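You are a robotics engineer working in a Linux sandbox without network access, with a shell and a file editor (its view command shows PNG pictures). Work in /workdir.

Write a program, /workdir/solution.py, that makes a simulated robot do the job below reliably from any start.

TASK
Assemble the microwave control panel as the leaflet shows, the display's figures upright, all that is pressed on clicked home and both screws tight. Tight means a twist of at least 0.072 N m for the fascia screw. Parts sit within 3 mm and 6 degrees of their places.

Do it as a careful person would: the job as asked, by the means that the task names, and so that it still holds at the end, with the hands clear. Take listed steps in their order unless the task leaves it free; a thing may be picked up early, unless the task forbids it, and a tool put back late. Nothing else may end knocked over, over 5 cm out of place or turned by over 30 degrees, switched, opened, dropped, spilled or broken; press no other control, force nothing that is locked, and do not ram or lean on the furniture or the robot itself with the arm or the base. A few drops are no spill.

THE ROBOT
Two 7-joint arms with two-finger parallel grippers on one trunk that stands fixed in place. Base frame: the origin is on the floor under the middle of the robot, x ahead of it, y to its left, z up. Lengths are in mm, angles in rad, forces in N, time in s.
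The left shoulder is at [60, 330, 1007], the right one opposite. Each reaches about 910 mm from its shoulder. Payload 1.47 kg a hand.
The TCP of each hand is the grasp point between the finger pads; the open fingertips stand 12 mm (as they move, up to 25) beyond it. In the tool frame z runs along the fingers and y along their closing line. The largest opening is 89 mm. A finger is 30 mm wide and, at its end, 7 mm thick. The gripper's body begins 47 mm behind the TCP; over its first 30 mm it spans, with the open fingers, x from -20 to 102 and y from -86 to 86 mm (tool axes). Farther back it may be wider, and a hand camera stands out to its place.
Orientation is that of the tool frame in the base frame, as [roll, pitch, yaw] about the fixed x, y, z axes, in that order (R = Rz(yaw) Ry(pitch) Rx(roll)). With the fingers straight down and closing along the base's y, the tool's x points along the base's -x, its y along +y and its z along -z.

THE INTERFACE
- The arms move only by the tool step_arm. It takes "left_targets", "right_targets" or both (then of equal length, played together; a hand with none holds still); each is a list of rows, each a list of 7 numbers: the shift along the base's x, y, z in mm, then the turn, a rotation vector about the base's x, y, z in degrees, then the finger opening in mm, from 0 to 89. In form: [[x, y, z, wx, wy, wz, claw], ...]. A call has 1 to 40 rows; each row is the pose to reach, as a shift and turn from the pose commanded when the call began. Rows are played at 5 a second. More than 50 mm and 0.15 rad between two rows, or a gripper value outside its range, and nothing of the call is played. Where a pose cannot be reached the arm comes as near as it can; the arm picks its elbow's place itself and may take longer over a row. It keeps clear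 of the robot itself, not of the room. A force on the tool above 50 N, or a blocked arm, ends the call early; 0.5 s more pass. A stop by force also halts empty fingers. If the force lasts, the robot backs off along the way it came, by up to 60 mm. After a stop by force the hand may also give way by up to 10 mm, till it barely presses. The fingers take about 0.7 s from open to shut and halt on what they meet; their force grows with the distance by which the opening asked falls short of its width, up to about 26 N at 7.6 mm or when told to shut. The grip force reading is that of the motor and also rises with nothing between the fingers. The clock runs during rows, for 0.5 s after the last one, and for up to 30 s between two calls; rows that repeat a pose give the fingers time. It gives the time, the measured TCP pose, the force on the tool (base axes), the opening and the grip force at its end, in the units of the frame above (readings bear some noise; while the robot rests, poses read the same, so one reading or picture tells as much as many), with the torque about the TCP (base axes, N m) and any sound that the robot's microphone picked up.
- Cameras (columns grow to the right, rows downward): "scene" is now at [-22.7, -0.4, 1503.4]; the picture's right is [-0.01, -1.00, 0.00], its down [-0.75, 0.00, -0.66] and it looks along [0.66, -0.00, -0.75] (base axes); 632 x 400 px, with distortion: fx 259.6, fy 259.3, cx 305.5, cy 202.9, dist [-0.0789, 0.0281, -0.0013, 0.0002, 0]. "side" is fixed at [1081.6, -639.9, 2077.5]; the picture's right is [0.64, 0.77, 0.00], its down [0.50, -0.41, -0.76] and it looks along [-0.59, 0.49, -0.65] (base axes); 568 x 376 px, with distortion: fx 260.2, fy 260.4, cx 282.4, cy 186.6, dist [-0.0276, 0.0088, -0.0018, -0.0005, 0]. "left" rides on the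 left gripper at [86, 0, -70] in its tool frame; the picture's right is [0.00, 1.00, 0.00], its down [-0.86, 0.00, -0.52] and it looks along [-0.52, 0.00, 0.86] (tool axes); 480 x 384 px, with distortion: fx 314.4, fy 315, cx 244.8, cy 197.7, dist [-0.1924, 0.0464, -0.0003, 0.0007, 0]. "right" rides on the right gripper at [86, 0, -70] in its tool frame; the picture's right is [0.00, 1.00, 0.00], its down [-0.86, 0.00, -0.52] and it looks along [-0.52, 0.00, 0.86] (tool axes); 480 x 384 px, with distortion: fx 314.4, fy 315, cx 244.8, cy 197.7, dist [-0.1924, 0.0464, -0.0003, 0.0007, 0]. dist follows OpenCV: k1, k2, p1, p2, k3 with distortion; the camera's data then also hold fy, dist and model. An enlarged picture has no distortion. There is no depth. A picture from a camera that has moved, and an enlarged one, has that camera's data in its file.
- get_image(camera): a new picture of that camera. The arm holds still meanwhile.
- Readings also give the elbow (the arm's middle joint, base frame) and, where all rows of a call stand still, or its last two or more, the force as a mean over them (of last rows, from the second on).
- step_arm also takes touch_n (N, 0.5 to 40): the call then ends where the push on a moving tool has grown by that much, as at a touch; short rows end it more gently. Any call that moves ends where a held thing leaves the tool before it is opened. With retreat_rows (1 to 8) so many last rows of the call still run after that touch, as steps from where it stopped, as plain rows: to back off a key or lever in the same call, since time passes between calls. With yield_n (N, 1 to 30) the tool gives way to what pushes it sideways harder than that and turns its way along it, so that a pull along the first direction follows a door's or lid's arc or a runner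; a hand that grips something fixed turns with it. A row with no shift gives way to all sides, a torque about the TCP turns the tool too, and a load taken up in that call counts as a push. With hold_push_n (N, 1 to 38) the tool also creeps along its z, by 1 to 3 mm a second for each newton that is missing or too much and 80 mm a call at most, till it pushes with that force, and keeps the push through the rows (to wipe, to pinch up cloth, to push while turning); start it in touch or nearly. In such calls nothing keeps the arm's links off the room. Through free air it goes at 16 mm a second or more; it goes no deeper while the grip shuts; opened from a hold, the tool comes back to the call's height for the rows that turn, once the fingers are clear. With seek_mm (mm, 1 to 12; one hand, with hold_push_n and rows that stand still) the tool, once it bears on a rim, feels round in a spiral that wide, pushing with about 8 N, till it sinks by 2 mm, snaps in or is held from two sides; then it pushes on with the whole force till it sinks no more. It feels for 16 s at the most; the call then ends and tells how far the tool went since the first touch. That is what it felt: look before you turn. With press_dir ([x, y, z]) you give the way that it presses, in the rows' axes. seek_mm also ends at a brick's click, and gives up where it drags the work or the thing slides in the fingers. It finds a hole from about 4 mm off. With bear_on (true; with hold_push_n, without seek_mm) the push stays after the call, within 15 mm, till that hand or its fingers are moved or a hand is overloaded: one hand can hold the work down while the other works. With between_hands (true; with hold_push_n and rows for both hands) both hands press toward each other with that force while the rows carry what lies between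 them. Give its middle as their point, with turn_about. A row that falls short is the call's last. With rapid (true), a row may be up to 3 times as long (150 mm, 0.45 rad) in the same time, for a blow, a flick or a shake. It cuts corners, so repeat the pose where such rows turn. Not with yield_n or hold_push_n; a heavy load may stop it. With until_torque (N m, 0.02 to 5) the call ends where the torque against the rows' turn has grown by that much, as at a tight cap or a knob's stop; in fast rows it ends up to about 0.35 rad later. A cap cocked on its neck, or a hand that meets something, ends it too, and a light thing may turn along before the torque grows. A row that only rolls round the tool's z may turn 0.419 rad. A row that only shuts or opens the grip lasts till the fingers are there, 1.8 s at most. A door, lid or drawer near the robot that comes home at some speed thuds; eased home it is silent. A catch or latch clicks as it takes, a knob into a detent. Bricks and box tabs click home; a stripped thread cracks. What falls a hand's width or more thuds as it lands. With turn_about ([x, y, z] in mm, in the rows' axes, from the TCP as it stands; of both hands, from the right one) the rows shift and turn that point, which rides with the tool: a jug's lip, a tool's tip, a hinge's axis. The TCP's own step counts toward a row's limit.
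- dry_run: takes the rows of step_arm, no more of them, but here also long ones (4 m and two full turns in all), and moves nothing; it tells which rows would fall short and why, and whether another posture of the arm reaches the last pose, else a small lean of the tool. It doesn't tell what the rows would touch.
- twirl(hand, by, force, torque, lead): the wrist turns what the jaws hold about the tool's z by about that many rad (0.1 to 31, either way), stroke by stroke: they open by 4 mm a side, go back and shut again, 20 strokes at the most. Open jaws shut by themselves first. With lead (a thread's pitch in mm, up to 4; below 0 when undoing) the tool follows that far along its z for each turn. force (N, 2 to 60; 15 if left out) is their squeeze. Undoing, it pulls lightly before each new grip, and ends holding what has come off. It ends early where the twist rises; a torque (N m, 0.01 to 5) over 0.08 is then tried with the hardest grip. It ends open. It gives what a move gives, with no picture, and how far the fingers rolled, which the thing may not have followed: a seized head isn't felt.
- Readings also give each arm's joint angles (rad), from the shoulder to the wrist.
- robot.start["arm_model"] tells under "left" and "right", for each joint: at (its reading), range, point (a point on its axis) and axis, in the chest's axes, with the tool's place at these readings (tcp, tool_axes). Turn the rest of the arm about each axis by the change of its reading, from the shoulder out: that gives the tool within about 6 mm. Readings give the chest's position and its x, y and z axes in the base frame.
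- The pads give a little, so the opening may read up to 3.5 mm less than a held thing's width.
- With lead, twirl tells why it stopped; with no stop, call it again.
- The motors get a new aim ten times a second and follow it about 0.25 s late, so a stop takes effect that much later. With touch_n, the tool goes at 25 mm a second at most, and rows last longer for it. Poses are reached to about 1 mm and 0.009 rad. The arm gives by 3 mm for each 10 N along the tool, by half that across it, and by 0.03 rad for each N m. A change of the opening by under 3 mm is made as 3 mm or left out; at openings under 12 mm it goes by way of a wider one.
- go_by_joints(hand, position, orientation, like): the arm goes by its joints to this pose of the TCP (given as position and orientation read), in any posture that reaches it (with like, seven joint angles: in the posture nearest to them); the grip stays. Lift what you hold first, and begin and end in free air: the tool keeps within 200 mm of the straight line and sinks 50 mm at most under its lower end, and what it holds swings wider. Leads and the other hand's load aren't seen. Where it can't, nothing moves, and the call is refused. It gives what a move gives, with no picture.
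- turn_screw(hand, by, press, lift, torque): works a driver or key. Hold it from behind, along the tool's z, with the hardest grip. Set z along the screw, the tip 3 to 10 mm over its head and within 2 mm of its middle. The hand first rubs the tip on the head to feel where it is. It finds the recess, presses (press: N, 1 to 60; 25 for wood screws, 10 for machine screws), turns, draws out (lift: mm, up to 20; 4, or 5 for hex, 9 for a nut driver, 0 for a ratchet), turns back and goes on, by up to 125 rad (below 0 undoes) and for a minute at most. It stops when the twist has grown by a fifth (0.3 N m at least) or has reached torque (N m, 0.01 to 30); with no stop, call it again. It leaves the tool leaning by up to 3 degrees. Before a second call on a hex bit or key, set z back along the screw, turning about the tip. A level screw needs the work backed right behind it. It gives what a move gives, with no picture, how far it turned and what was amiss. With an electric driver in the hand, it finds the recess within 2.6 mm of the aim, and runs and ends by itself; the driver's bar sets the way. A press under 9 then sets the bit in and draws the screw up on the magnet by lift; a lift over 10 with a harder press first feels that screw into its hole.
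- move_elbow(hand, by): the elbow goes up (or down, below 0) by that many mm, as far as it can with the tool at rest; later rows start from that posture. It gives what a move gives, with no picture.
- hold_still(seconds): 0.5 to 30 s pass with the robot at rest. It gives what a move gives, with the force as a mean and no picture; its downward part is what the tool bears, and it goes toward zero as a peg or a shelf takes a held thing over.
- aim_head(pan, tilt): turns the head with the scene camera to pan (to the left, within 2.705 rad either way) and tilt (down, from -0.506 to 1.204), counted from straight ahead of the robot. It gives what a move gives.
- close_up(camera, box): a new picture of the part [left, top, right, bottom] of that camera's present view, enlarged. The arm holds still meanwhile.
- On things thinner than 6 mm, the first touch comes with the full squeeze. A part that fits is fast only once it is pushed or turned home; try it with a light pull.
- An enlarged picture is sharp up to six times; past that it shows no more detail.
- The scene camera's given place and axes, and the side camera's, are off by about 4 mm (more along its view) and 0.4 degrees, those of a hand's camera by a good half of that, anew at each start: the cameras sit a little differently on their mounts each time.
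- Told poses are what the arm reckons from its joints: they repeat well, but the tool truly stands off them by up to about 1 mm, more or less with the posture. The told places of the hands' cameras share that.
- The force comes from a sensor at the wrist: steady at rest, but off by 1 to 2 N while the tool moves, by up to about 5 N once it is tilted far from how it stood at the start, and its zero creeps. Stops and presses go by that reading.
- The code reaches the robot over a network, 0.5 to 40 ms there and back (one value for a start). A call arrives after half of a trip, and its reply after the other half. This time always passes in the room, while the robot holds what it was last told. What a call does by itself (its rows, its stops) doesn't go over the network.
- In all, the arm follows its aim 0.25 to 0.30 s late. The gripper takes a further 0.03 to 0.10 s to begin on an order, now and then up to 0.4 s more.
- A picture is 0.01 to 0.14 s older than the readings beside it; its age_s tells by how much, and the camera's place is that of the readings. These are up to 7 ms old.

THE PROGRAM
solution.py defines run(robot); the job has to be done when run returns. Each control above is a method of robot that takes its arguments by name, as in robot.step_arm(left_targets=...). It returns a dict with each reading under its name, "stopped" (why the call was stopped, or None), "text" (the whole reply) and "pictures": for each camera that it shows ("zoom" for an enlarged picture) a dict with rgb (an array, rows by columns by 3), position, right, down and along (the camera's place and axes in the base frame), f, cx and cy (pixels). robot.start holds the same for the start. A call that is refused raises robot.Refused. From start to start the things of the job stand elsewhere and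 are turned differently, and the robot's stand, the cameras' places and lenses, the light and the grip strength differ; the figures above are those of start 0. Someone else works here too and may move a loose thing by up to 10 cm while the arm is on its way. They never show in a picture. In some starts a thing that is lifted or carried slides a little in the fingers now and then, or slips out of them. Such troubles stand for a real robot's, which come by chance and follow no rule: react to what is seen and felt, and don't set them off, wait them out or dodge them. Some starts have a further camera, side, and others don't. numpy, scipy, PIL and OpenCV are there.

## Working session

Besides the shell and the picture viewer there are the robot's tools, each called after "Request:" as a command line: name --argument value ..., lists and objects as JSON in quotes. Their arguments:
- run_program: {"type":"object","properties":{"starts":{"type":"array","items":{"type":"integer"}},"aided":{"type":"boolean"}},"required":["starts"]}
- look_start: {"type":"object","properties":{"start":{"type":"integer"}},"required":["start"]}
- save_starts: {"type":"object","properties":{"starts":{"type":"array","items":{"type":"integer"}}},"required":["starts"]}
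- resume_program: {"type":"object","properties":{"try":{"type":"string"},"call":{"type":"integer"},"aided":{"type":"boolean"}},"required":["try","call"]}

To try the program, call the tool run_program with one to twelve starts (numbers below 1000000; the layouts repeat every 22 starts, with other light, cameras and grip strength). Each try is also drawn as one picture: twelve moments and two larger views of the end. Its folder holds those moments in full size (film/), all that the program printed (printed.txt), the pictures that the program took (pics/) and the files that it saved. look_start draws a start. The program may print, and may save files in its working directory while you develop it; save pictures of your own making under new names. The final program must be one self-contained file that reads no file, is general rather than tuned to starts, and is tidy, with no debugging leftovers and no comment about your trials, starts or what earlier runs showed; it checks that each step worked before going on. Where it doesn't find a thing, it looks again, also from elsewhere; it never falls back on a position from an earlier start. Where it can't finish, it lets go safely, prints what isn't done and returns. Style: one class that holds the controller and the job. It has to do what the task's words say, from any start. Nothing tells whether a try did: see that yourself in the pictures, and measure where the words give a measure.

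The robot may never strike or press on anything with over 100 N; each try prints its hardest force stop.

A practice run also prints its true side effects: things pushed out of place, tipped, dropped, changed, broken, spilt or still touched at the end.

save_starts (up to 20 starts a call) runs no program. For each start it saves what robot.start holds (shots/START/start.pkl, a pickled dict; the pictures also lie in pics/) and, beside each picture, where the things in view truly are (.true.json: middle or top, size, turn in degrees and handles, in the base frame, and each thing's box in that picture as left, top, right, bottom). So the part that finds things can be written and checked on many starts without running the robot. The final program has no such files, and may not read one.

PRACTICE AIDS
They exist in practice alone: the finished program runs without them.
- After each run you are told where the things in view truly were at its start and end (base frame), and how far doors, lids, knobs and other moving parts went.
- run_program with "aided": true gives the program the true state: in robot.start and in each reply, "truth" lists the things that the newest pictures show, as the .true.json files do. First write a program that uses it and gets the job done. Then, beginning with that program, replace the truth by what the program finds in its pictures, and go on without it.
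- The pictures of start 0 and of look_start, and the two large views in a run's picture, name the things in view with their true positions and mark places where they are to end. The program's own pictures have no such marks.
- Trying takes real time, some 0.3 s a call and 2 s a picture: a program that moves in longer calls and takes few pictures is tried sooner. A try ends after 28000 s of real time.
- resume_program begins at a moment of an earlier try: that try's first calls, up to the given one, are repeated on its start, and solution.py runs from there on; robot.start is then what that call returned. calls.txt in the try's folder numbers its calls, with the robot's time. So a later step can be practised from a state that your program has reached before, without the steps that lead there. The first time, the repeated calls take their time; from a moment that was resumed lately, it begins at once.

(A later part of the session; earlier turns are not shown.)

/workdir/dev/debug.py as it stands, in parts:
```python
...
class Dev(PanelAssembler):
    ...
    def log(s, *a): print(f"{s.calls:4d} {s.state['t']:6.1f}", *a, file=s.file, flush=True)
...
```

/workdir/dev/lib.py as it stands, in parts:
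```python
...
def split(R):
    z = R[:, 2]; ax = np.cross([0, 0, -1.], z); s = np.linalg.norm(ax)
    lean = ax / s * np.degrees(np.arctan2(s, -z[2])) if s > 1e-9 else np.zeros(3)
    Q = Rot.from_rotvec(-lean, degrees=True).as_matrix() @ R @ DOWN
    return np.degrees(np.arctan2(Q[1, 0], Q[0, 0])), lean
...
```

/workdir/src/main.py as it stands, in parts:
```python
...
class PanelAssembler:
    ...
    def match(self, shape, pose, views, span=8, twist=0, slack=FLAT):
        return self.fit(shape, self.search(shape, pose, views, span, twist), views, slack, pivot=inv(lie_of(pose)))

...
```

Request:
run_program --starts '[21,12,13,14,15,16,17,18,19,20,11]' --aided true

```text
start 21: the program ran to its end; ended at 1171 s after 732 calls; force stops 0; side effects: none; picture: runs/078_start21/film.png
truly, at the start (base frame, mm): panel housing middle [612.0, 23.0, 759.0], turned -83.0 degrees; panel circuit board middle [728.0, 54.0, 768.0], turned -96.0 degrees; panel fascia middle [823.0, 66.0, 755.0], turned -89.0 degrees; display module middle [581.0, 326.0, 751.0], turned -119.0 degrees; plug-in relay middle [667.0, 255.0, 748.0], turned -100.0 degrees; plug-in relay middle [714.0, 346.0, 748.0], turned -52.0 degrees; buzzer middle [640.0, 292.0, 747.0], turned -93.0 degrees; blue panel button middle [701.0, -122.0, 746.0], turned -78.0 degrees; yellow panel button middle [623.0, -204.0, 746.0], turned -111.0 degrees; white panel button middle [519.0, -322.0, 746.0], turned -90.0 degrees; red panel button middle [554.0, -223.0, 746.0], turned -68.0 degrees; green panel button middle [700.0, -286.0, 746.0], turned -70.0 degrees; panel knob middle [664.0, 341.0, 748.0], turned -59.0 degrees; panel knob middle [824.0, 368.0, 748.0], turned -75.0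 degrees; fascia screw middle [713.0, -178.0, 757.0], turned -67.0 degrees; fascia screw middle [728.0, -212.0, 757.0], turned -67.0 degrees
truly, at the end (base frame, mm): panel housing middle [613.0, 26.0, 759.0], turned -83.0 degrees; panel circuit board middle [613.0, 26.0, 774.0], turned -83.0 degrees; panel fascia middle [613.0, 25.0, 767.0], turned -83.0 degrees; display module middle [605.0, 95.0, 769.0], turned -83.0 degrees; plug-in relay middle [628.0, -3.0, 767.0], turned -83.0 degrees; plug-in relay middle [632.0, -40.0, 767.0], turned -83.0 degrees; buzzer middle [637.0, -75.0, 765.0], turned -41.0 degrees; blue panel button middle [599.0, 38.0, 789.0], turned -57.0 degrees; yellow panel button middle [603.0, 12.0, 789.0], turned -43.0 degrees; red panel button middle [609.0, -39.0, 789.0], turned 23.0 degrees; green panel button middle [612.0, -65.0, 789.0], turned 12.0 degrees; panel knob middle [598.0, 151.0, 792.0], turned -98.0 degrees; panel knob middle [628.0, -99.0, 792.0], turned -114.0 degrees; fascia screw middle [594.0, 182.0, 777.0], turned -67.0 degrees; fascia screw middle [632.0, -131.0, 777.0], turned -79.0 degrees; purple screwdriver middle [657.0, -388.0, 755.0], turned -36.0 degrees
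Try 1 to click button 4 on failed: the fingers did not get the red button.
The panel is assembled.

start 12: the program ran to its end; ended at 1123 s after 706 calls; force stops 0; side effects: none; picture: runs/078_start12/film.png
truly, at the start (base frame, mm): panel housing middle [637.0, 59.0, 759.0], turned -93.0 degrees; panel circuit board middle [747.0, 68.0, 768.0], turned -87.0 degrees; panel fascia middle [862.0, 84.0, 755.0], turned -87.0 degrees; display module middle [607.0, 334.0, 751.0], turned -103.0 degrees; plug-in relay middle [562.0, 171.0, 748.0], turned -68.0 degrees; plug-in relay middle [643.0, 275.0, 748.0], turned -62.0 degrees; buzzer middle [763.0, 308.0, 747.0], turned -76.0 degrees; blue panel button middle [691.0, -273.0, 746.0], turned -99.0 degrees; yellow panel button middle [539.0, -201.0, 746.0], turned -60.0 degrees; white panel button middle [552.0, -258.0, 746.0], turned -102.0 degrees; red panel button middle [665.0, -206.0, 746.0], turned -90.0 degrees; green panel button middle [624.0, -157.0, 746.0], turned -123.0 degrees; panel knob middle [726.0, 262.0, 748.0], turned -74.0 degrees; panel knob middle [781.0, 375.0, 748.0], turned -109.0 degrees; board rest middle [747.0, 68.0, 745.0], turned -87.0 degrees
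truly, at the end (base frame, mm): panel housing middle [638.0, 63.0, 759.0], turned -93.0 degrees; panel circuit board middle [637.0, 63.0, 774.0], turned -93.0 degrees; panel fascia middle [637.0, 62.0, 767.0], turned -93.0 degrees; display module middle [641.0, 132.0, 769.0], turned -93.0 degrees; plug-in relay middle [647.0, 32.0, 767.0], turned -93.0 degrees; plug-in relay middle [645.0, -6.0, 767.0], turned -93.0 degrees; buzzer middle [644.0, -41.0, 765.0], turned -65.0 degrees; white panel button middle [624.0, 25.0, 789.0], turned -45.0 degrees; red panel button middle [622.0, -1.0, 789.0], turned -32.0 degrees; green panel button middle [621.0, -27.0, 789.0], turned -66.0 degrees; panel knob middle [644.0, 188.0, 792.0], turned -78.0 degrees; panel knob middle [631.0, -63.0, 792.0], turned -157.0 degrees; fascia screw middle [630.0, -95.0, 777.0], turned -78.0 degrees
Try 1 to click a display on failed: it is not where it was seen.
The panel is assembled.

start 13: the program ran to its end; ended at 1102 s after 690 calls; force stops 0; side effects: none; picture: runs/078_start13/film.png
truly, at the start (base frame, mm): panel housing middle [620.0, 48.0, 759.0], turned -96.0 degrees; panel circuit board middle [732.0, 14.0, 768.0], turned -86.0 degrees; panel fascia middle [812.0, 47.0, 755.0], turned -91.0 degrees; display module middle [594.0, 326.0, 751.0], turned -102.0 degrees; plug-in relay middle [663.0, 261.0, 748.0], turned -88.0 degrees; plug-in relay middle [643.0, 380.0, 748.0], turned -112.0 degrees; buzzer middle [661.0, 438.0, 747.0], turned -124.0 degrees; blue panel button middle [526.0, -161.0, 746.0], turned -98.0 degrees; yellow panel button middle [620.0, -186.0, 746.0], turned -72.0 degrees; white panel button middle [580.0, -300.0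, 746.0], turned -72.0 degrees; red panel button middle [532.0, -70.0, 746.0], turned -94.0 degrees; green panel button middle [661.0, -189.0, 746.0], turned -80.0 degrees; panel knob middle [706.0, 321.0, 748.0], turned -104.0 degrees; panel knob middle [800.0, 298.0, 748.0], turned -87.0 degrees; fascia screw middle [772.0, -177.0, 757.0], turned -123.0 degrees; fascia screw middle [753.0, -208.0, 757.0], turned -123.0 degrees
truly, at the end (base frame, mm): panel housing middle [620.0, 49.0, 759.0], turned -96.0 degrees; panel circuit board middle [620.0, 49.0, 774.0], turned -96.0 degrees; panel fascia middle [620.0, 49.0, 767.0], turned -96.0 degrees; display module middle [628.0, 119.0, 769.0], turned -96.0 degrees; plug-in relay middle [623.0, -19.0, 767.0], turned -97.0 degrees; plug-in relay middle [627.0, 18.0, 767.0], turned -96.0 degrees; buzzer middle [620.0, -54.0, 765.0], turned -131.0 degrees; blue panel button middle [609.0, 65.0, 789.0], turned -75.0 degrees; yellow panel button middle [607.0, 39.0, 789.0], turned -18.0 degrees; white panel button middle [604.0, 13.0, 789.0], turned -7.0 degrees; red panel button middle [601.0, -13.0, 789.0], turned -55.0 degrees; green panel button middle [598.0, -39.0, 789.0], turned -28.0 degrees; panel knob middle [634.0, 175.0, 792.0], turned -109.0 degrees; panel knob middle [606.0, -76.0, 792.0], turned -139.0 degrees; fascia screw middle [603.0, -108.0, 777.0], turned -143.0 degrees; fascia screw middle [638.0, 206.0, 777.0], turned -128.0 degrees
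The panel is assembled.

start 14: the program ran to its end; ended at 1075 s after 689 calls; force stops 0; side effects: none; picture: runs/078_start14/film.png
truly, at the start (base frame, mm): panel housing middle [606.0, 15.0, 759.0], turned -100.0 degrees; panel circuit board middle [730.0, -7.0, 768.0], turned -97.0 degrees; panel fascia middle [827.0, -21.0, 755.0], turned -95.0 degrees; display module middle [537.0, 283.0, 751.0], turned -121.0 degrees; plug-in relay middle [770.0, 232.0, 748.0], turned -87.0 degrees; plug-in relay middle [623.0, 338.0, 748.0], turned -66.0 degrees; buzzer middle [676.0, 359.0, 747.0], turned -125.0 degrees; blue panel button middle [554.0, -218.0, 746.0], turned -95.0 degrees; yellow panel button middle [624.0, -202.0, 746.0], turned -95.0 degrees; white panel button middle [568.0, -287.0, 746.0], turned -68.0 degrees; red panel button middle [696.0, -216.0, 746.0], turned -85.0 degrees; green panel button middle [653.0, -242.0, 746.0], turned -72.0 degrees; panel knob middle [730.0, 227.0, 748.0], turned -96.0 degrees; panel knob middle [662.0, 232.0, 748.0], turned -66.0 degrees; fascia screw middle [750.0, -192.0, 757.0], turned -90.0 degrees; fascia screw middle [750.0, -228.0, 757.0], turned -90.0 degrees
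truly, at the end (base frame, mm): panel housing middle [606.0, 15.0, 759.0], turned -101.0 degrees; panel circuit board middle [605.0, 15.0, 774.0], turned -101.0 degrees; panel fascia middle [605.0, 15.0, 767.0], turned -101.0 degrees; display module middle [618.0, 84.0, 769.0], turned -101.0 degrees; plug-in relay middle [604.0, -54.0, 767.0], turned -100.0 degrees; plug-in relay middle [611.0, -16.0, 767.0], turned -101.0 degrees; buzzer middle [598.0, -88.0, 765.0], turned -121.0 degrees; yellow panel button middle [591.0, 6.0, 789.0], turned -45.0 degrees; white panel button middle [587.0, -20.0, 789.0], turned -4.0 degrees; red panel button middle [582.0, -45.0, 789.0], turned -36.0 degrees; green panel button middle [577.0, -71.0, 789.0], turned -21.0 degrees; panel knob middle [582.0, -109.0, 792.0], turned -137.0 degrees; panel knob middle [629.0, 139.0, 792.0], turned -62.0 degrees; fascia screw middle [577.0, -140.0, 777.0], turned -116.0 degrees; fascia screw middle [635.0, 171.0, 777.0], turned -101.0 degrees
The panel is assembled.

start 15: the program ran to its end; ended at 1143 s after 722 calls; force stops 0; side effects: none; picture: runs/078_start15/film.png
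truly, at the start (base frame, mm): panel housing middle [608.0, 29.0, 759.0], turned -103.0 degrees; panel circuit board middle [758.0, 6.0, 768.0], turned -90.0 degrees; panel fascia middle [847.0, 67.0, 755.0], turned -85.0 degrees; display module middle [588.0, 342.0, 751.0], turned -109.0 degrees; plug-in relay middle [704.0, 245.0, 748.0], turned -79.0 degrees; plug-in relay middle [699.0, 355.0, 748.0], turned -59.0 degrees; buzzer middle [756.0, 369.0, 747.0], turned -115.0 degrees; blue panel button middle [568.0, -221.0, 746.0], turned -93.0 degrees; yellow panel button middle [603.0, -206.0, 746.0], turned -67.0 degrees; white panel button middle [517.0, -199.0, 746.0], turned -83.0 degrees; red panel button middle [640.0, -188.0, 746.0], turned -109.0 degrees; green panel button middle [528.0, -253.0, 746.0], turned -128.0 degrees; panel knob middle [755.0, 225.0, 748.0], turned -75.0 degrees; panel knob middle [821.0, 315.0, 748.0], turned -86.0 degrees; fascia screw middle [734.0, -199.0, 757.0], turned -116.0 degrees; fascia screw middle [718.0, -231.0, 757.0], turned -116.0 degrees
truly, at the end (base frame, mm): panel housing middle [607.0, 30.0, 759.0], turned -104.0 degrees; panel circuit board middle [607.0, 30.0, 774.0], turned -104.0 degrees; panel fascia middle [607.0, 30.0, 767.0], turned -104.0 degrees; display module middle [624.0, 98.0, 770.0], turned -104.0 degrees; plug-in relay middle [601.0, -38.0, 767.0], turned -104.0 degrees; plug-in relay middle [610.0, -1.0, 767.0], turned -104.0 degrees; buzzer middle [594.0, -73.0, 765.0], turned -115.0 degrees; blue panel button middle [599.0, 47.0, 789.0], turned -77.0 degrees; yellow panel button middle [592.0, 22.0, 789.0], turned -18.0 degrees; white panel button middle [586.0, -4.0, 789.0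], turned -16.0 degrees; red panel button middle [580.0, -29.0, 789.0], turned -63.0 degrees; green panel button middle [574.0, -54.0, 789.0], turned -82.0 degrees; panel knob middle [637.0, 153.0, 792.0], turned -74.0 degrees; panel knob middle [577.0, -92.0, 792.0], turned -130.0 degrees; fascia screw middle [645.0, 183.0, 777.0], turned -103.0 degrees; fascia screw middle [569.0, -123.0, 777.0], turned -133.0 degrees
Try 1 to fit the fascia failed: it is not where it was seen.
The panel is assembled.

start 16: the program ran to its end; ended at 1076 s after 690 calls; force stops 0; side effects: none; picture: runs/078_start16/film.png
truly, at the start (base frame, mm): panel housing middle [605.0, 22.0, 759.0], turned -98.0 degrees; panel circuit board middle [720.0, 94.0, 768.0], turned -90.0 degrees; panel fascia middle [823.0, -22.0, 755.0], turned -87.0 degrees; display module middle [605.0, 311.0, 751.0], turned -105.0 degrees; plug-in relay middle [776.0, 247.0, 748.0], turned -79.0 degrees; plug-in relay middle [716.0, 330.0, 748.0], turned -97.0 degrees; buzzer middle [723.0, 417.0, 747.0], turned -73.0 degrees; blue panel button middle [778.0, -245.0, 746.0], turned -107.0 degrees; yellow panel button middle [521.0, -108.0, 746.0], turned -74.0 degrees; white panel button middle [665.0, -329.0, 746.0], turned -114.0 degrees; red panel button middle [568.0, -196.0, 746.0], turned -101.0 degrees; green panel button middle [524.0, -193.0, 746.0], turned -111.0 degrees; panel knob middle [648.0, 238.0, 748.0], turned -101.0 degrees; panel knob middle [813.0, 379.0, 748.0], turned -82.0 degrees; fascia screw middle [739.0, -149.0, 757.0], turned -117.0 degrees; fascia screw middle [723.0, -181.0, 757.0], turned -117.0 degrees
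truly, at the end (base frame, mm): panel housing middle [605.0, 22.0, 759.0], turned -98.0 degrees; panel circuit board middle [605.0, 22.0, 774.0], turned -98.0 degrees; panel fascia middle [605.0, 22.0, 767.0], turned -98.0 degrees; display module middle [614.0, 92.0, 769.0], turned -98.0 degrees; plug-in relay middle [606.0, -46.0, 767.0], turned -98.0 degrees; plug-in relay middle [611.0, -9.0, 767.0], turned -98.0 degrees; buzzer middle [602.0, -81.0, 765.0], turned -81.0 degrees; blue panel button middle [595.0, 38.0, 789.0], turned -71.0 degrees; yellow panel button middle [591.0, 12.0, 789.0], turned -21.0 degrees; white panel button middle [587.0, -13.0, 789.0], turned -48.0 degrees; red panel button middle [584.0, -39.0, 789.0], turned -62.0 degrees; green panel button middle [580.0, -65.0, 789.0], turned -59.0 degrees; panel knob middle [622.0, 147.0, 792.0], turned -94.0 degrees; panel knob middle [587.0, -102.0, 792.0], turned -119.0 degrees; fascia screw middle [583.0, -134.0, 777.0], turned -141.0 degrees; fascia screw middle [627.0, 179.0, 777.0], turned -127.0 degrees
The panel is assembled.

start 17: the program ran to its end; ended at 1132 s after 707 calls; force stops 0; side effects: none; picture: runs/078_start17/film.png
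truly, at the start (base frame, mm): panel housing middle [601.0, 34.0, 759.0], turned -79.0 degrees; panel circuit board middle [732.0, 78.0, 768.0], turned -96.0 degrees; panel fascia middle [822.0, 81.0, 755.0], turned -92.0 degrees; display module middle [614.0, 340.0, 751.0], turned -125.0 degrees; plug-in relay middle [682.0, 265.0, 748.0], turned -101.0 degrees; plug-in relay middle [616.0, 242.0, 748.0], turned -87.0 degrees; buzzer middle [559.0, 348.0, 747.0], turned -58.0 degrees; blue panel button middle [711.0, -161.0, 746.0], turned -117.0 degrees; yellow panel button middle [554.0, -172.0, 746.0], turned -55.0 degrees; white panel button middle [741.0, -262.0, 746.0], turned -129.0 degrees; red panel button middle [606.0, -187.0, 746.0], turned -62.0 degrees; green panel button middle [631.0, -279.0, 746.0], turned -122.0 degrees; panel knob middle [773.0, 298.0, 748.0], turned -76.0 degrees; panel knob middle [841.0, 379.0, 748.0], turned -123.0 degrees; fascia screw middle [760.0, -214.0, 757.0], turned -87.0 degrees
truly, at the end (base frame, mm): panel housing middle [599.0, 34.0, 759.0], turned -79.0 degrees; panel circuit board middle [598.0, 34.0, 774.0], turned -79.0 degrees; panel fascia middle [599.0, 35.0, 767.0], turned -79.0 degrees; display module middle [585.0, 103.0, 769.0], turned -80.0 degrees; plug-in relay middle [622.0, -31.0, 767.0], turned -79.0 degrees; plug-in relay middle [615.0, 7.0, 767.0], turned -79.0 degrees; buzzer middle [629.0, -65.0, 765.0], turned -32.0 degrees; blue panel button middle [584.0, 46.0, 789.0], turned -90.0 degrees; yellow panel button middle [589.0, 20.0, 789.0], turned -74.0 degrees; white panel button middle [594.0, -6.0, 789.0], turned -42.0 degrees; red panel button middle [599.0, -31.0, 789.0], turned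 9.0 degrees; green panel button middle [603.0, -57.0, 789.0], turned -37.0 degrees; panel knob middle [574.0, 158.0, 792.0], turned -111.0 degrees; panel knob middle [622.0, -90.0, 792.0], turned -157.0 degrees; fascia screw middle [629.0, -121.0, 777.0], turned -91.0 degrees
The panel is assembled.

start 18: the program ran to its end; ended at 1103 s after 702 calls; force stops 0; side effects: none; picture: runs/078_start18/film.png
truly, at the start (base frame, mm): panel housing middle [607.0, 73.0, 759.0], turned -88.0 degrees; panel circuit board middle [735.0, 40.0, 768.0], turned -85.0 degrees; panel fascia middle [851.0, -31.0, 755.0], turned -96.0 degrees; display module middle [647.0, 335.0, 751.0], turned -98.0 degrees; plug-in relay middle [678.0, 215.0, 748.0], turned -104.0 degrees; plug-in relay middle [589.0, 378.0, 748.0], turned -81.0 degrees; buzzer middle [689.0, 317.0, 747.0], turned -55.0 degrees; blue panel button middle [725.0, -239.0, 746.0], turned -108.0 degrees; yellow panel button middle [551.0, -140.0, 746.0], turned -72.0 degrees; white panel button middle [558.0, -254.0, 746.0], turned -76.0 degrees; red panel button middle [679.0, -193.0, 746.0], turned -110.0 degrees; green panel button middle [685.0, -140.0, 746.0], turned -77.0 degrees; panel knob middle [875.0, 233.0, 748.0], turned -100.0 degrees; panel knob middle [734.0, 337.0, 748.0], turned -88.0 degrees; fascia screw middle [739.0, -147.0, 757.0], turned -62.0 degrees; fascia screw middle [756.0, -179.0, 757.0], turned -62.0 degrees
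truly, at the end (base frame, mm): panel housing middle [606.0, 74.0, 759.0], turned -88.0 degrees; panel circuit board middle [606.0, 74.0, 774.0], turned -88.0 degrees; panel fascia middle [605.0, 74.0, 767.0], turned -88.0 degrees; display module middle [604.0, 144.0, 769.0], turned -89.0 degrees; plug-in relay middle [618.0, 6.0, 767.0], turned -88.0 degrees; plug-in relay middle [617.0, 44.0, 767.0], turned -88.0 degrees; buzzer middle [620.0, -29.0, 765.0], turned -41.0 degrees; blue panel button middle [593.0, 88.0, 789.0], turned -90.0 degrees; yellow panel button middle [594.0, 62.0, 789.0], turned -8.0 degrees; white panel button middle [595.0, 36.0, 789.0], turned -14.0 degrees; red panel button middle [595.0, 10.0, 789.0], turned -48.0 degrees; green panel button middle [596.0, -16.0, 789.0], turned -16.0 degrees; panel knob middle [609.0, -52.0, 792.0], turned -129.0 degrees; panel knob middle [602.0, 200.0, 792.0], turned -78.0 degrees; fascia screw middle [610.0, -84.0, 777.0], turned -87.0 degrees; fascia screw middle [601.0, 232.0, 777.0], turned -86.0 degrees
The panel is assembled.

start 19: the program ran to its end; ended at 1097 s after 684 calls; force stops 0; side effects: none; picture: runs/078_start19/film.png
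truly, at the start (base frame, mm): panel housing middle [602.0, 35.0, 759.0], turned -84.0 degrees; panel circuit board middle [715.0, 9.0, 768.0], turned -82.0 degrees; panel fascia middle [811.0, 80.0, 755.0], turned -90.0 degrees; display module middle [581.0, 267.0, 751.0], turned -94.0 degrees; plug-in relay middle [726.0, 221.0, 748.0], turned -53.0 degrees; plug-in relay middle [719.0, 286.0, 748.0], turned -82.0 degrees; buzzer middle [804.0, 374.0, 747.0], turned -120.0 degrees; blue panel button middle [572.0, -273.0, 746.0], turned -110.0 degrees; yellow panel button middle [548.0, -184.0, 746.0], turned -119.0 degrees; white panel button middle [626.0, -174.0, 746.0], turned -123.0 degrees; red panel button middle [650.0, -235.0, 746.0], turned -90.0 degrees; green panel button middle [678.0, -203.0, 746.0], turned -99.0 degrees; panel knob middle [771.0, 289.0, 748.0], turned -108.0 degrees; panel knob middle [641.0, 420.0, 748.0], turned -120.0 degrees; fascia screw middle [723.0, -179.0, 757.0], turned -84.0 degrees; fascia screw middle [727.0, -214.0, 757.0], turned -84.0 degrees
truly, at the end (base frame, mm): panel housing middle [601.0, 35.0, 759.0], turned -84.0 degrees; panel circuit board middle [600.0, 35.0, 774.0], turned -84.0 degrees; panel fascia middle [601.0, 35.0, 767.0], turned -84.0 degrees; display module middle [593.0, 105.0, 769.0], turned -84.0 degrees; plug-in relay middle [615.0, 7.0, 767.0], turned -84.0 degrees; plug-in relay middle [619.0, -31.0, 767.0], turned -84.0 degrees; buzzer middle [623.0, -66.0, 765.0], turned -99.0 degrees; blue panel button middle [587.0, 48.0, 789.0], turned -72.0 degrees; yellow panel button middle [590.0, 22.0, 789.0], turned -143.0 degrees; white panel button middle [593.0, -4.0, 789.0], turned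 -58.0 degrees; red panel button middle [595.0, -29.0, 789.0], turned -24.0 degrees; green panel button middle [598.0, -55.0, 789.0], turned -33.0 degrees; panel knob middle [614.0, -90.0, 792.0], turned -147.0 degrees; panel knob middle [587.0, 161.0, 792.0], turned -174.0 degrees; fascia screw middle [584.0, 193.0, 777.0], turned -70.0 degrees; fascia screw middle [618.0, -122.0, 777.0], turned -98.0 degrees
The panel is assembled.

start 20: the program ran to its end; ended at 1116 s after 712 calls; force stops 0; side effects: none; picture: runs/078_start20/film.png
truly, at the start (base frame, mm): panel housing middle [600.0, 37.0, 759.0], turned -78.0 degrees; panel circuit board middle [739.0, 58.0, 768.0], turned -98.0 degrees; panel fascia middle [836.0, 84.0, 755.0], turned -94.0 degrees; display module middle [638.0, 307.0, 751.0], turned -109.0 degrees; plug-in relay middle [741.0, 241.0, 748.0], turned -69.0 degrees; plug-in relay middle [574.0, 272.0, 748.0], turned -80.0 degrees; buzzer middle [722.0, 398.0, 747.0], turned -114.0 degrees; blue panel button middle [696.0, -129.0, 746.0], turned -87.0 degrees; yellow panel button middle [738.0, -131.0, 746.0], turned -94.0 degrees; white panel button middle [707.0, -289.0, 746.0], turned -115.0 degrees; red panel button middle [614.0, -208.0, 746.0], turned -94.0 degrees; green panel button middle [616.0, -255.0, 746.0], turned -90.0 degrees; panel knob middle [709.0, 326.0, 748.0], turned -56.0 degrees; panel knob middle [782.0, 292.0, 748.0], turned -57.0 degrees; fascia screw middle [729.0, -189.0, 757.0], turned -120.0 degrees; fascia screw middle [711.0, -220.0, 757.0], turned -120.0 degrees
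truly, at the end (base frame, mm): panel housing middle [600.0, 37.0, 759.0], turned -79.0 degrees; panel circuit board middle [600.0, 37.0, 774.0], turned -79.0 degrees; panel fascia middle [600.0, 36.0, 767.0], turned -79.0 degrees; display module middle [586.0, 105.0, 769.0], turned -79.0 degrees; plug-in relay middle [624.0, -28.0, 767.0], turned -78.0 degrees; plug-in relay middle [617.0, 9.0, 767.0], turned -79.0 degrees; buzzer middle [632.0, -62.0, 765.0], turned -88.0 degrees; blue panel button middle [585.0, 48.0, 789.0], turned -61.0 degrees; yellow panel button middle [590.0, 23.0, 789.0], turned -22.0 degrees; white panel button middle [596.0, -3.0, 789.0], turned -28.0 degrees; red panel button middle [601.0, -28.0, 789.0], turned -20.0 degrees; green panel button middle [606.0, -54.0, 789.0], turned -17.0 degrees; panel knob middle [575.0, 160.0, 792.0], turned -90.0 degrees; panel knob middle [624.0, -87.0, 792.0], turned -91.0 degrees; fascia screw middle [631.0, -118.0, 777.0], turned -145.0 degrees; fascia screw middle [569.0, 192.0, 777.0], turned -126.0 degrees
Try 1 to click button 1 on failed: it is not where it was seen.
The panel is assembled.

start 11: the program ran to its end; ended at 1090 s after 702 calls; force stops 0; side effects: none; picture: runs/078_start11/film.png
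truly, at the start (base frame, mm): panel housing middle [632.0, 78.0, 759.0], turned -94.0 degrees; panel circuit board middle [731.0, 55.0, 768.0], turned -88.0 degrees; panel fascia middle [855.0, 30.0, 755.0], turned -100.0 degrees; display module middle [544.0, 259.0, 751.0], turned -74.0 degrees; plug-in relay middle [727.0, 315.0, 748.0], turned -116.0 degrees; plug-in relay middle [640.0, 287.0, 748.0], turned -115.0 degrees; buzzer middle [605.0, 410.0, 747.0], turned -124.0 degrees; blue panel button middle [607.0, -140.0, 746.0], turned -60.0 degrees; yellow panel button middle [551.0, -61.0, 746.0], turned -61.0 degrees; white panel button middle [668.0, -306.0, 746.0], turned -112.0 degrees; red panel button middle [557.0, -150.0, 746.0], turned -80.0 degrees; green panel button middle [650.0, -238.0, 746.0], turned -115.0 degrees; panel knob middle [801.0, 313.0, 748.0], turned -94.0 degrees; panel knob middle [749.0, 364.0, 748.0], turned -101.0 degrees; fascia screw middle [715.0, -230.0, 757.0], turned -85.0 degrees
truly, at the end (base frame, mm): panel housing middle [632.0, 79.0, 759.0], turned -94.0 degrees; panel circuit board middle [631.0, 79.0, 774.0], turned -94.0 degrees; panel fascia middle [631.0, 79.0, 767.0], turned -94.0 degrees; display module middle [636.0, 149.0, 769.0], turned -94.0 degrees; plug-in relay middle [638.0, 10.0, 767.0], turned -94.0 degrees; plug-in relay middle [640.0, 48.0, 767.0], turned -94.0 degrees; buzzer middle [636.0, -25.0, 765.0], turned -127.0 degrees; blue panel button middle [620.0, 94.0, 789.0], turned -35.0 degrees; yellow panel button middle [618.0, 68.0, 789.0], turned -20.0 degrees; white panel button middle [617.0, 42.0, 789.0], turned -41.0 degrees; red panel button middle [615.0, 16.0, 789.0], turned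 -25.0 degrees; green panel button middle [613.0, -10.0, 789.0], turned -57.0 degrees; panel knob middle [623.0, -47.0, 792.0], turned -152.0 degrees; panel knob middle [640.0, 204.0, 792.0], turned -105.0 degrees; fascia screw middle [642.0, 236.0, 777.0], turned -102.0 degrees; fascia screw middle [621.0, -79.0, 777.0], turned -91.0 degrees
The panel is assembled.
```

```bash
cd /workdir; cp src/main.py src/main_v9.py; cat > dev/ins2.py <<'E'
import sys,glob,re,collections,numpy as np
rows=collections.defaultdict(list); chk=collections.defaultdict(list); touch=collections.defaultdict(list)
for pre in sys.argv[1:]:
  for f in sorted(glob.glob(f'runs/{pre}*/log.txt')):
    txt=open(f).read()
    for blk in re.split(r'(?=STEP \d+ )',txt)[1:]:
        what=re.match(r'STEP (\d+) (.*)',blk).group(2); key=re.sub(r'\d|left |right ','',what)
        qs=[float(x) for x in re.findall(r'locate q=([\d.]+)',blk)]
        if len(qs)%4==0:
            for i in range(0,len(qs),4): chk[key,i//4].append((max(qs[i:i+3]),qs[i+3],f.split('/')[1]))
        first=blk.split('plan_press')[0]
        pushes=re.findall(r'push \d+ err \[([^\]]*)\]',first); low=re.findall(r'lower err \[([^\]]*)\]',first)
        if 'plan_press' in blk: touch[key]+=[float(l.split()[2]) for l in re.findall(r'lower err \[([^\]]*)\]',blk.split('plan_press',1)[1])]
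        if not pushes: continue
        p=[float(x) for x in pushes[-1].split()]; l=[float(x) for x in low[-1].split()]
        rows[key].append((len(pushes),'HEARD' in first,l[2],p[2],np.hypot(*p[:2])))
for k,v in rows.items():
    a=np.array(v,float)
    print(k,len(v),'pushes>1:',int((a[:,0]>1).sum()),'clicked',int(a[:,1].sum()),'press touch',np.percentile(touch[k],[0,50,100]).round(1) if touch[k] else '')
    for c in (0,1):
        s=a[a[:,1]==c]
        if len(s): print('   clicked' if c else '   not    ','touch z',np.percentile(s[:,2],[0,10,50,90,100]).round(1),'end z',np.percentile(s[:,3],[0,10,50,90,100]).round(1),'aside',np.percentile(s[:,4],[50,90,100]).round(1))
for k,v in chk.items():
    a=np.array([e[:2] for e in v]); print(k,len(v),'all',np.sort(a[:,0])[:3],np.median(a[:,0]),'last',np.sort(a[:,1])[:3],np.median(a[:,1]))
E
python3 dev/ins2.py 078; for s in 21 12 15 20; do echo == $s; n=$(grep -n "FAIL\|Try" runs/078_start$s/log.txt | head -1 | cut -d: -f1); [ -n "$n" ] && sed -n "$((n-8)),$((n+1))p" runs/078_start$s/log.txt | cut -c1-170; done
```

```text
lay the board in 11 pushes>1: 0 clicked 0 press touch 
   not     touch z [-0.2 -0.1  0.2  0.4  0.7] end z [-0.3 -0.2  0.1  0.2  0.4] aside [0.4 0.9 1.1]
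click a display on 11 pushes>1: 1 clicked 10 press touch [4.3 4.3 4.3]
   not     touch z [5.9 5.9 5.9 5.9 5.9] end z [2.5 2.5 2.5 2.5 2.5] aside [2.9 2.9 2.9]
   clicked touch z [5.3 5.5 6.  7.4 8.3] end z [-0.3 -0.2 -0.1  0.4  0.8] aside [0.5 1.1 1.1]
click a buzzer on 11 pushes>1: 1 clicked 4 press touch [1.1 1.6 2.3]
   not     touch z [0.9 1.  1.4 3.7 4.1] end z [0.  0.1 0.9 1.3 1.7] aside [0.8 2.  2.9]
   clicked touch z [2.4 2.5 3.1 4.4 4.8] end z [-0.8 -0.7 -0.5  0.5  0.9] aside [1.  1.3 1.4]
click a relay on 22 pushes>1: 0 clicked 0 press touch [1.1 2.  4.1]
   not     touch z [1.2 1.3 1.8 2.2 2.5] end z [1.  1.2 1.7 2.1 2.2] aside [0.4 0.8 1.5]
set the screw in 22 pushes>1: 6 clicked 0 press touch 
   not     touch z [-0.7 -0.6  0.6  6.8  8.2] end z [-1.3 -1.  -0.2  0.8  1.4] aside [0.4 1.7 2.3]
click button  on 55 pushes>1: 4 clicked 49 press touch [-0.3  1.4  2.1]
   not     touch z [4.3 4.4 5.  6.1 6.9] end z [-2.9 -1.8  0.8  3.   3.2] aside [1.4 2.2 2.5]
   clicked touch z [-0.3  0.3  4.3  5.3  9.3] end z [-2.9 -1.8 -1.2 -0.7 -0.3] aside [1.2 1.9 3.8]
click knob  on 22 pushes>1: 0 clicked 0 press touch [-0.6  0.6  2.7]
   not     touch z [0.4 0.5 1.2 1.6 6.1] end z [0.1 0.4 1.2 1.5 1.7] aside [0.4 0.8 1. ]
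('lay the board in', 0) 11 all [0.7  0.71 0.72] 0.76 last [0.74 0.74 0.75] 0.77
('lay the board in', 1) 11 all [0.88 0.88 0.89] 0.91 last [0.85 0.86 0.88] 0.9
('click a display on', 0) 11 all [0.53 0.98 0.99] 0.99 last [0.02 0.97 0.97] 0.97
('click a display on', 1) 11 all [0.75 0.78 0.8 ] 0.84 last [0.57 0.61 0.72] 0.82
('click a buzzer on', 0) 11 all [0.94 0.95 0.96] 0.97 last [0.91 0.92 0.94] 0.96
('click a buzzer on', 1) 11 all [0.77 0.78 0.79] 0.81 last [0.66 0.67 0.68] 0.75
('click a buzzer on', 2) 7 all [0.76 0.78 0.79] 0.8 last [0.69 0.72 0.72] 0.75
('click a relay on', 0) 22 all [0.96 0.96 0.97] 0.98 last [0.93 0.96 0.96] 0.96
('click a relay on', 1) 22 all [0.78 0.79 0.79] 0.825 last [0.64 0.66 0.67] 0.73
('click a relay on', 2) 22 all [0.7  0.71 0.74] 0.79 last [0.57 0.59 0.6 ] 0.69
('fit the fascia', 0) 10 all [0.71 0.78 0.78] 0.825 last [0.76 0.78 0.78] 0.845
('fit the fascia', 1) 10 all [0.78 0.82 0.84] 0.88 last [0.83 0.84 0.84] 0.885
('fit the fascia', 2) 10 all [0.79 0.81 0.81] 0.845 last [0.8 0.8 0.8] 0.8
('fit the fascia', 3) 10 all [0.9  0.92 0.92] 0.93 last [0.85 0.86 0.87] 0.89
('set the screw in', 0) 22 all [0.79 0.88 0.88] 0.92 last [0.69 0.81 0.81] 0.885
('set the screw in', 1) 22 all [0.67 0.69 0.71] 0.79 last [0.65 0.66 0.67] 0.73
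('tighten the screw', 0) 22 all [0.58 0.65 0.67] 0.76 last [0.47 0.53 0.6 ] 0.665
('click button  on', 0) 55 all [0.44 0.8  0.82] 0.95 last [0.06 0.64 0.68] 0.95
('click button  on', 1) 55 all [0.57 0.59 0.66] 0.87 last [0.63 0.64 0.64] 0.84
('click button  on', 2) 7 all [0.73 0.74 0.77] 0.8 last [0.7  0.76 0.79] 0.8
('click knob  on', 0) 22 all [0.88 0.89 0.89] 0.915 last [0.81 0.84 0.85] 0.875
('click knob  on', 1) 22 all [0.7  0.71 0.71] 0.805 last [0.56 0.58 0.58] 0.77
('click knob  on', 2) 22 all [0.68 0.69 0.71] 0.75 last [0.58 0.59 0.61] 0.7
('click a display on', 2) 2 all [0.79 0.87] 0.8300000000000001 last [0.7  0.78] 0.74
('click button  on', 3) 1 all [0.73] 0.73 last [0.76] 0.76
== 21
== 12
== 15
 222  329.9   grip 0.0 23.1
 226  334.6     m096 locate q=0.89 [606.4 30.0 740.5]@-103.2 d [-0.6 0.4 -0.7 0.0 0.0 0.6]
 226  334.6     m097 locate q=0.89 [606.4 30.0 740.5]@-103.2 d [-0.6 0.4 1.8 0.0 0.0 0.6]
 226  334.6     m098 locate q=0.88 [606.4 30.1 740.4]@-103.2 d [-0.6 0.5 -3.3 0.0 0.0 0.6]
 226  334.6     m099 locate q=0.89 [606.5 29.4 741.0]@-103.3 d [0.1 -0.5 0.5 0.0 0.0 -0.0]
 231  341.8     m100 locate q=0.13 [839.3 71.8 739.6]@-84.1 d [-7.4 5.6 -0.4 0.0 0.0 0.6]
 231  341.8     m101 locate q=0.20 [839.1 61.0 737.5]@-84.0 d [-7.6 -5.2 0.0 0.0 0.0 0.7]
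 231  341.8     m102 locate q=0.14 [841.3 67.6 742.0]@-82.6 d [-5.4 1.4 -0.5 0.0 0.0 2.1]
 231  341.8   FAIL approach_end RuntimeError('it is not where it was seen')
 240  352.0     m103 inspect_long q=0.83 [607.3 29.4 740.8]@-103.5 d [-0.7 -0.6 0.8 0.0 0.0 -0.2]
== 20
```

```bash
cd /workdir; for f in runs/078*/log.txt; do if sed -n '/STEP 3 /,/STEP 4 /p' $f | grep -q plan_press; then echo $f; sed -n '/STEP 3 /,/STEP 4 /p' $f | grep -v "inspect\|legib" | cut -c1-190; fi; done; echo; sed -n '/STEP 16 /,/STEP 17 /p' runs/078_start21/log.txt | grep -v "inspect_long" | cut -c1-190 | head -30
```

```text
runs/078_start17/log.txt
  60   89.5 STEP 3 click a display on
  65   93.9     m021 lying q=0.98 [614.4 340.6 740.0]@-125.3 d [-1.6 -1.4 0.0 0.0 0.0 4.7]
  65   93.9   find display [614.4 340.6 740.0]@-125.3 TRUE display module [614.0 340.0 751.0]@-125.0 tilt 0 z [740.0, 763.0]
  65   93.9   plan left tilt 0 grip [-0.0 -0.0 27.9]@180.0 twist 54/125
  70  100.9     m022 locate q=0.99 [614.0 340.6 740.3]@-125.4 d [-0.4 -0.0 0.3 0.0 0.0 -0.1]
  70  100.9     m023 locate q=0.99 [614.0 340.6 740.3]@-125.4 d [-0.4 -0.0 2.8 0.0 0.0 -0.1]
  70  100.9     m024 locate q=0.99 [614.0 340.6 740.4]@-125.4 d [-0.4 -0.0 -2.1 0.0 0.0 -0.1]
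  70  100.9     m025 locate q=0.97 [614.1 340.6 740.5]@-125.4 d [0.1 0.0 0.2 0.0 0.0 -0.0]
  72  104.8   grip 23.9 27.6
  73  104.8     m026 measure_held q=0.96 [613.7 340.5 740.4]@-125.3 d [-0.3 -0.1 0.0 0.1 -0.0 0.1] [0.96]
  73  104.8   measure_held [613.7 340.5 740.4]@-125.3 tilt 0.1 TRUE display module [614.0 340.0 752.0]@-125.0 tilt 0 z [740.0, 763.0]
  79  110.6     m027 locate q=0.78 [599.2 30.4 741.1]@-79.4 d [-2.1 -3.9 0.6 0.0 0.0 -0.6]
  79  110.6     m028 locate q=0.67 [598.6 30.2 740.8]@-79.3 d [-2.7 -4.0 2.8 0.0 0.0 -0.6]
  79  110.6     m029 locate q=0.78 [599.2 30.4 741.1]@-79.4 d [-2.1 -3.9 -1.9 0.0 0.0 -0.6]
  79  110.6     m030 locate q=0.61 [600.7 31.6 740.9]@-78.8 d [1.5 1.2 -0.2 0.0 0.0 0.6]
  80  110.6     m031 measure_held q=0.95 [587.6 102.7 804.4]@-78.9 d [-0.0 -0.0 -0.0 -0.2 -0.0 -0.1] [0.95, 0.95, 0.94, 0.23, 0.33]
  80  110.6   measure_held [587.6 102.7 804.4]@-78.9 tilt 0.3 TRUE display module [587.0 102.0 815.0]@-79.0 tilt 0 z [804.0, 827.0]
  82  116.6   lower err [0.3 -0.2 5.9 -0.0 0.2 0.1] F [0.1 0.2 0.5]
  83  116.6     m032 confirm q=0.42 [600.8 29.8 740.4]@-79.1 d [1.6 -0.6 -0.6 0.0 0.0 0.3]
  84  119.3       hold 16 [0.1 -1.1 15.3]
  85  122.0   push 16 err [0.2 0.4 5.6 0.9 -0.1 0.5] F [3.2 -0.2 1.9]
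  86  134.1       STOP step_arm stopped in row 2 (left hand): it sank and bears again, or is held from two sides; the commanded pose is now the measured one
  87  136.6       hold 16 [1.5 -0.6 12.7]
  88  139.2   push 16 err [-0.4 2.9 2.5 1.7 -0.1 -0.0] F [1.0 -0.3 0.9]
  90  141.5   plan_press left tilt 0 [-70.0 0.0 64.4]@60.0
  91  143.8   grip 0.0 21.3
  96  151.5     m033 locate q=0.79 [600.1 34.4 740.7]@-78.7 d [0.9 4.0 -0.4 0.0 0.0 0.6]
  96  151.5     m034 locate q=0.79 [600.1 34.4 740.7]@-78.7 d [0.9 4.0 2.1 0.0 0.0 0.6]
  96  151.5     m035 locate q=0.79 [600.1 34.4 740.7]@-78.7 d [0.9 4.0 -2.9 0.0 0.0 0.6]
  96  151.5     m036 locate q=0.70 [600.1 34.2 740.5]@-78.7 d [-0.0 -0.1 -0.1 0.0 0.0 0.0]
  98  156.5   lower err [0.2 0.3 4.3 -0.0 0.1 -0.2] F [0.7 -0.3 0.9]
  99  158.7       hold 14 [-0.2 0.4 15.1]
  99  158.7       HEARD snap
 100  160.8   press 0 err [-1.1 0.5 0.6 0.0 -0.0 -0.2]
 101  161.9 CHECKPOINT real 283
 101  161.9 STEP 4 click a buzzer on

 553  899.4 STEP 16 click button 4 on
 558  904.1     m184 lying q=0.96 [553.6 -222.2 740.0]@-90.0 d [-0.4 -0.2 0.0 0.0 0.0 0.0]
 558  904.1     m185 lying q=0.96 [553.6 -222.2 740.0]@0.0 d [-0.4 -0.2 0.0 0.0 0.0 0.0]
 558  904.1   find red button [553.6 -222.2 740.0]@0.0 TRUE red panel button [554.0 -223.0 746.0]@-68.0 tilt 0 z [740.0, 752.0]
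 558  904.1   plan right tilt 0 grip [-0.0 -0.0 27.9]@165.0 twist 3/54
 563  911.2     m186 locate q=0.98 [554.0 -222.8 740.2]@0.0 d [0.4 -0.6 0.2 0.0 0.0 0.0]
 563  911.2     m187 locate q=0.98 [553.9 -222.8 740.0]@0.0 d [0.3 -0.6 2.5 0.0 0.0 0.0]
 563  911.2     m188 locate q=0.92 [554.1 -222.8 740.4]@0.0 d [0.5 -0.6 -2.1 0.0 0.0 0.0]
 563  911.2     m189 locate q=0.95 [553.7 -223.0 739.6]@0.0 d [-0.3 -0.2 -0.6 0.0 0.0 0.0]
 565  914.9   grip 0.0 22.2
 575  925.2   find housing [613.5 23.8 740.0]@-83.4 TRUE panel housing [613.0 26.0 759.0]@-83.0 tilt 0 z [740.0, 779.0]
 580  936.0     m194 lying q=0.67 [616.9 -288.8 740.0]@-90.0 d [0.9 -0.8 0.0 0.0 0.0 0.0]
 580  936.0     m195 lying q=0.67 [616.9 -288.8 740.0]@0.0 d [0.9 -0.8 0.0 0.0 0.0 0.0]
 580  936.0   find red button [616.9 -288.8 740.0]@0.0 TRUE red panel button [617.0 -289.0 746.0]@-64.0 tilt 0 z [740.0, 752.0]
 580  936.0   plan right tilt 0 grip [-0.0 -0.0 27.9]@165.0 twist -4/54
 585  944.6     m196 locate q=0.91 [616.6 -289.1 739.4]@-0.0 d [-0.3 -0.3 -0.6 0.0 0.0 -0.0]
 585  944.6     m197 locate q=0.91 [616.5 -289.1 739.2]@0.0 d [-0.4 -0.3 1.7 0.0 0.0 0.0]
 585  944.6     m198 locate q=0.90 [616.6 -289.0 739.6]@0.0 d [-0.3 -0.3 -2.9 0.0 0.0 0.0]
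 585  944.6     m199 locate q=0.95 [616.0 -289.1 738.6]@0.0 d [-0.5 0.0 -0.6 0.0 0.0 0.0]
 587  948.3   grip 15.5 27.7
 588  948.3     m200 measure_held q=0.93 [615.9 -288.3 739.3]@-165.0 d [-0.6 0.1 0.1 0.0 -1.3 0.0] [0.93]
 588  948.3   measure_held [615.9 -288.3 739.3]@-165.0 tilt 1.3 TRUE red panel button [617.0 -288.0 746.0]@-64.0 tilt 0 z [740.0, 752.0]
 594  955.9     m201 locate q=0.73 [613.1 26.6 741.3]@-83.3 d [-0.4 2.8 1.3 0.0 0.0 0.1]
 594  955.9     m202 locate q=0.73 [613.1 26.6 741.3]@-83.3 d [-0.4 2.8 3.8 0.0 0.0 0.1]
 594  955.9     m203 locate q=0.73 [613.1 26.6 741.3]@-83.3 d [-0.4 2.8 -1.2 0.0 0.0 0.1]
 594  955.9     m204 locate q=0.70 [613.1 25.9 741.3]@-83.3 d [-0.1 -0.7 0.1 0.0 0.0 0.0]
 595  955.9     m205 measure_held q=0.83 [609.9 -41.5 808.8]@-83.6 d [-0.0 -0.1 -0.1 0.1 -0.0 -0.0] [0.83, 0.83, 0.07, 0.44, 0.44]
 595  955.9   measure_held [609.9 -41.5 808.8]@-83.6 tilt 0.1 TRUE red panel button [610.0 -40.0 816.0]@18.0 tilt 1 z [809.0, 822.0]
 597  961.4   lower err [0.2 0.5 4.9 -0.1 -0.1 0.2] F [0.5 0.4 0.5]
 598  961.4     m206 confirm q=0.76 [612.9 26.3 741.1]@-83.3 d [-0.2 -0.4 -0.1 0.0 0.0 0.0]
```

```bash
cd /workdir; python3 - <<'E'
import cv2,numpy as np
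ims=[cv2.imread(f'runs/078_start17/m0{n}.jpg') for n in (27,33)]
cv2.imwrite('/tmp/m.png',cv2.resize(np.vstack(ims),None,fx=1.6,fy=1.6))
E
sed -n '/STEP 2 /,/STEP 3 /p' runs/078_start17/log.txt | grep -v inspect| cut -c1-150
```

```text
  33   47.4 STEP 2 lay the board in
  38   51.1   find board [732.2 79.1 750.0]@-95.5 TRUE panel circuit board [732.0 78.0 768.0]@-96.0 tilt 0 z [750.0, 785.0]
  38   51.1   plan left tilt 4 grip [-12.1 6.8 33.4]@90.0 twist 14/39
  43   62.1     m011 locate q=0.73 [732.2 79.0 750.3]@-95.6 d [0.1 -0.1 0.3 0.0 0.0 -0.1]
  43   62.1     m012 locate q=0.73 [732.2 79.0 750.3]@-95.6 d [0.1 -0.1 2.8 0.0 0.0 -0.1]
  43   62.1     m013 locate q=0.73 [732.2 79.0 750.4]@-95.6 d [0.1 -0.1 -2.1 0.0 0.0 -0.1]
  43   62.1     m014 locate q=0.77 [732.2 79.4 750.7]@-95.6 d [-0.0 0.4 0.3 0.0 0.0 0.0]
  45   67.6   grip 26.0 27.7
  46   67.6     m015 measure_held q=0.75 [732.6 79.4 750.7]@-95.6 d [0.3 0.4 0.4 -0.0 -0.2 0.0] [0.75]
  46   67.6   measure_held [732.6 79.4 750.7]@-95.6 tilt 0.2 TRUE panel circuit board [732.0 79.0 768.0]@-96.0 tilt 0 z [750.0, 785.0]
  54   74.4     m016 locate q=0.90 [601.3 34.3 740.5]@-78.8 d [-0.2 0.0 0.8 0.0 0.0 0.1]
  54   74.4     m017 locate q=0.62 [600.7 36.4 738.1]@-78.4 d [-0.8 2.1 0.8 0.0 0.0 0.4]
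  54   74.4     m018 locate q=0.90 [601.3 34.3 740.5]@-78.8 d [-0.2 0.0 -1.7 0.0 0.0 0.1]
  54   74.4     m019 locate q=0.90 [601.1 34.3 740.6]@-78.8 d [-0.1 0.1 0.0 0.0 0.0 0.0]
  55   74.4     m020 measure_held q=0.76 [601.5 34.6 864.6]@-78.8 d [0.1 0.1 0.1 -0.0 -0.1 0.1] [0.76, 0.76, 0.47, 0.42, 0.46]
  55   74.4   measure_held [601.5 34.6 864.6]@-78.8 tilt 0.1 TRUE panel circuit board [601.0 34.0 882.0]@-79.0 tilt 0 z [864.0, 900.0]
  57   84.6   lower err [0.1 0.1 0.2 -0.0 -0.1 -0.1] F [-0.2 0.1 0.4]
  58   87.2   push 4 err [-0.3 0.4 0.1 -0.1 -0.3 0.1] F [0.9 0.7 2.2]
  60   89.5 CHECKPOINT real 144
  60   89.5 STEP 3 click a display on
```

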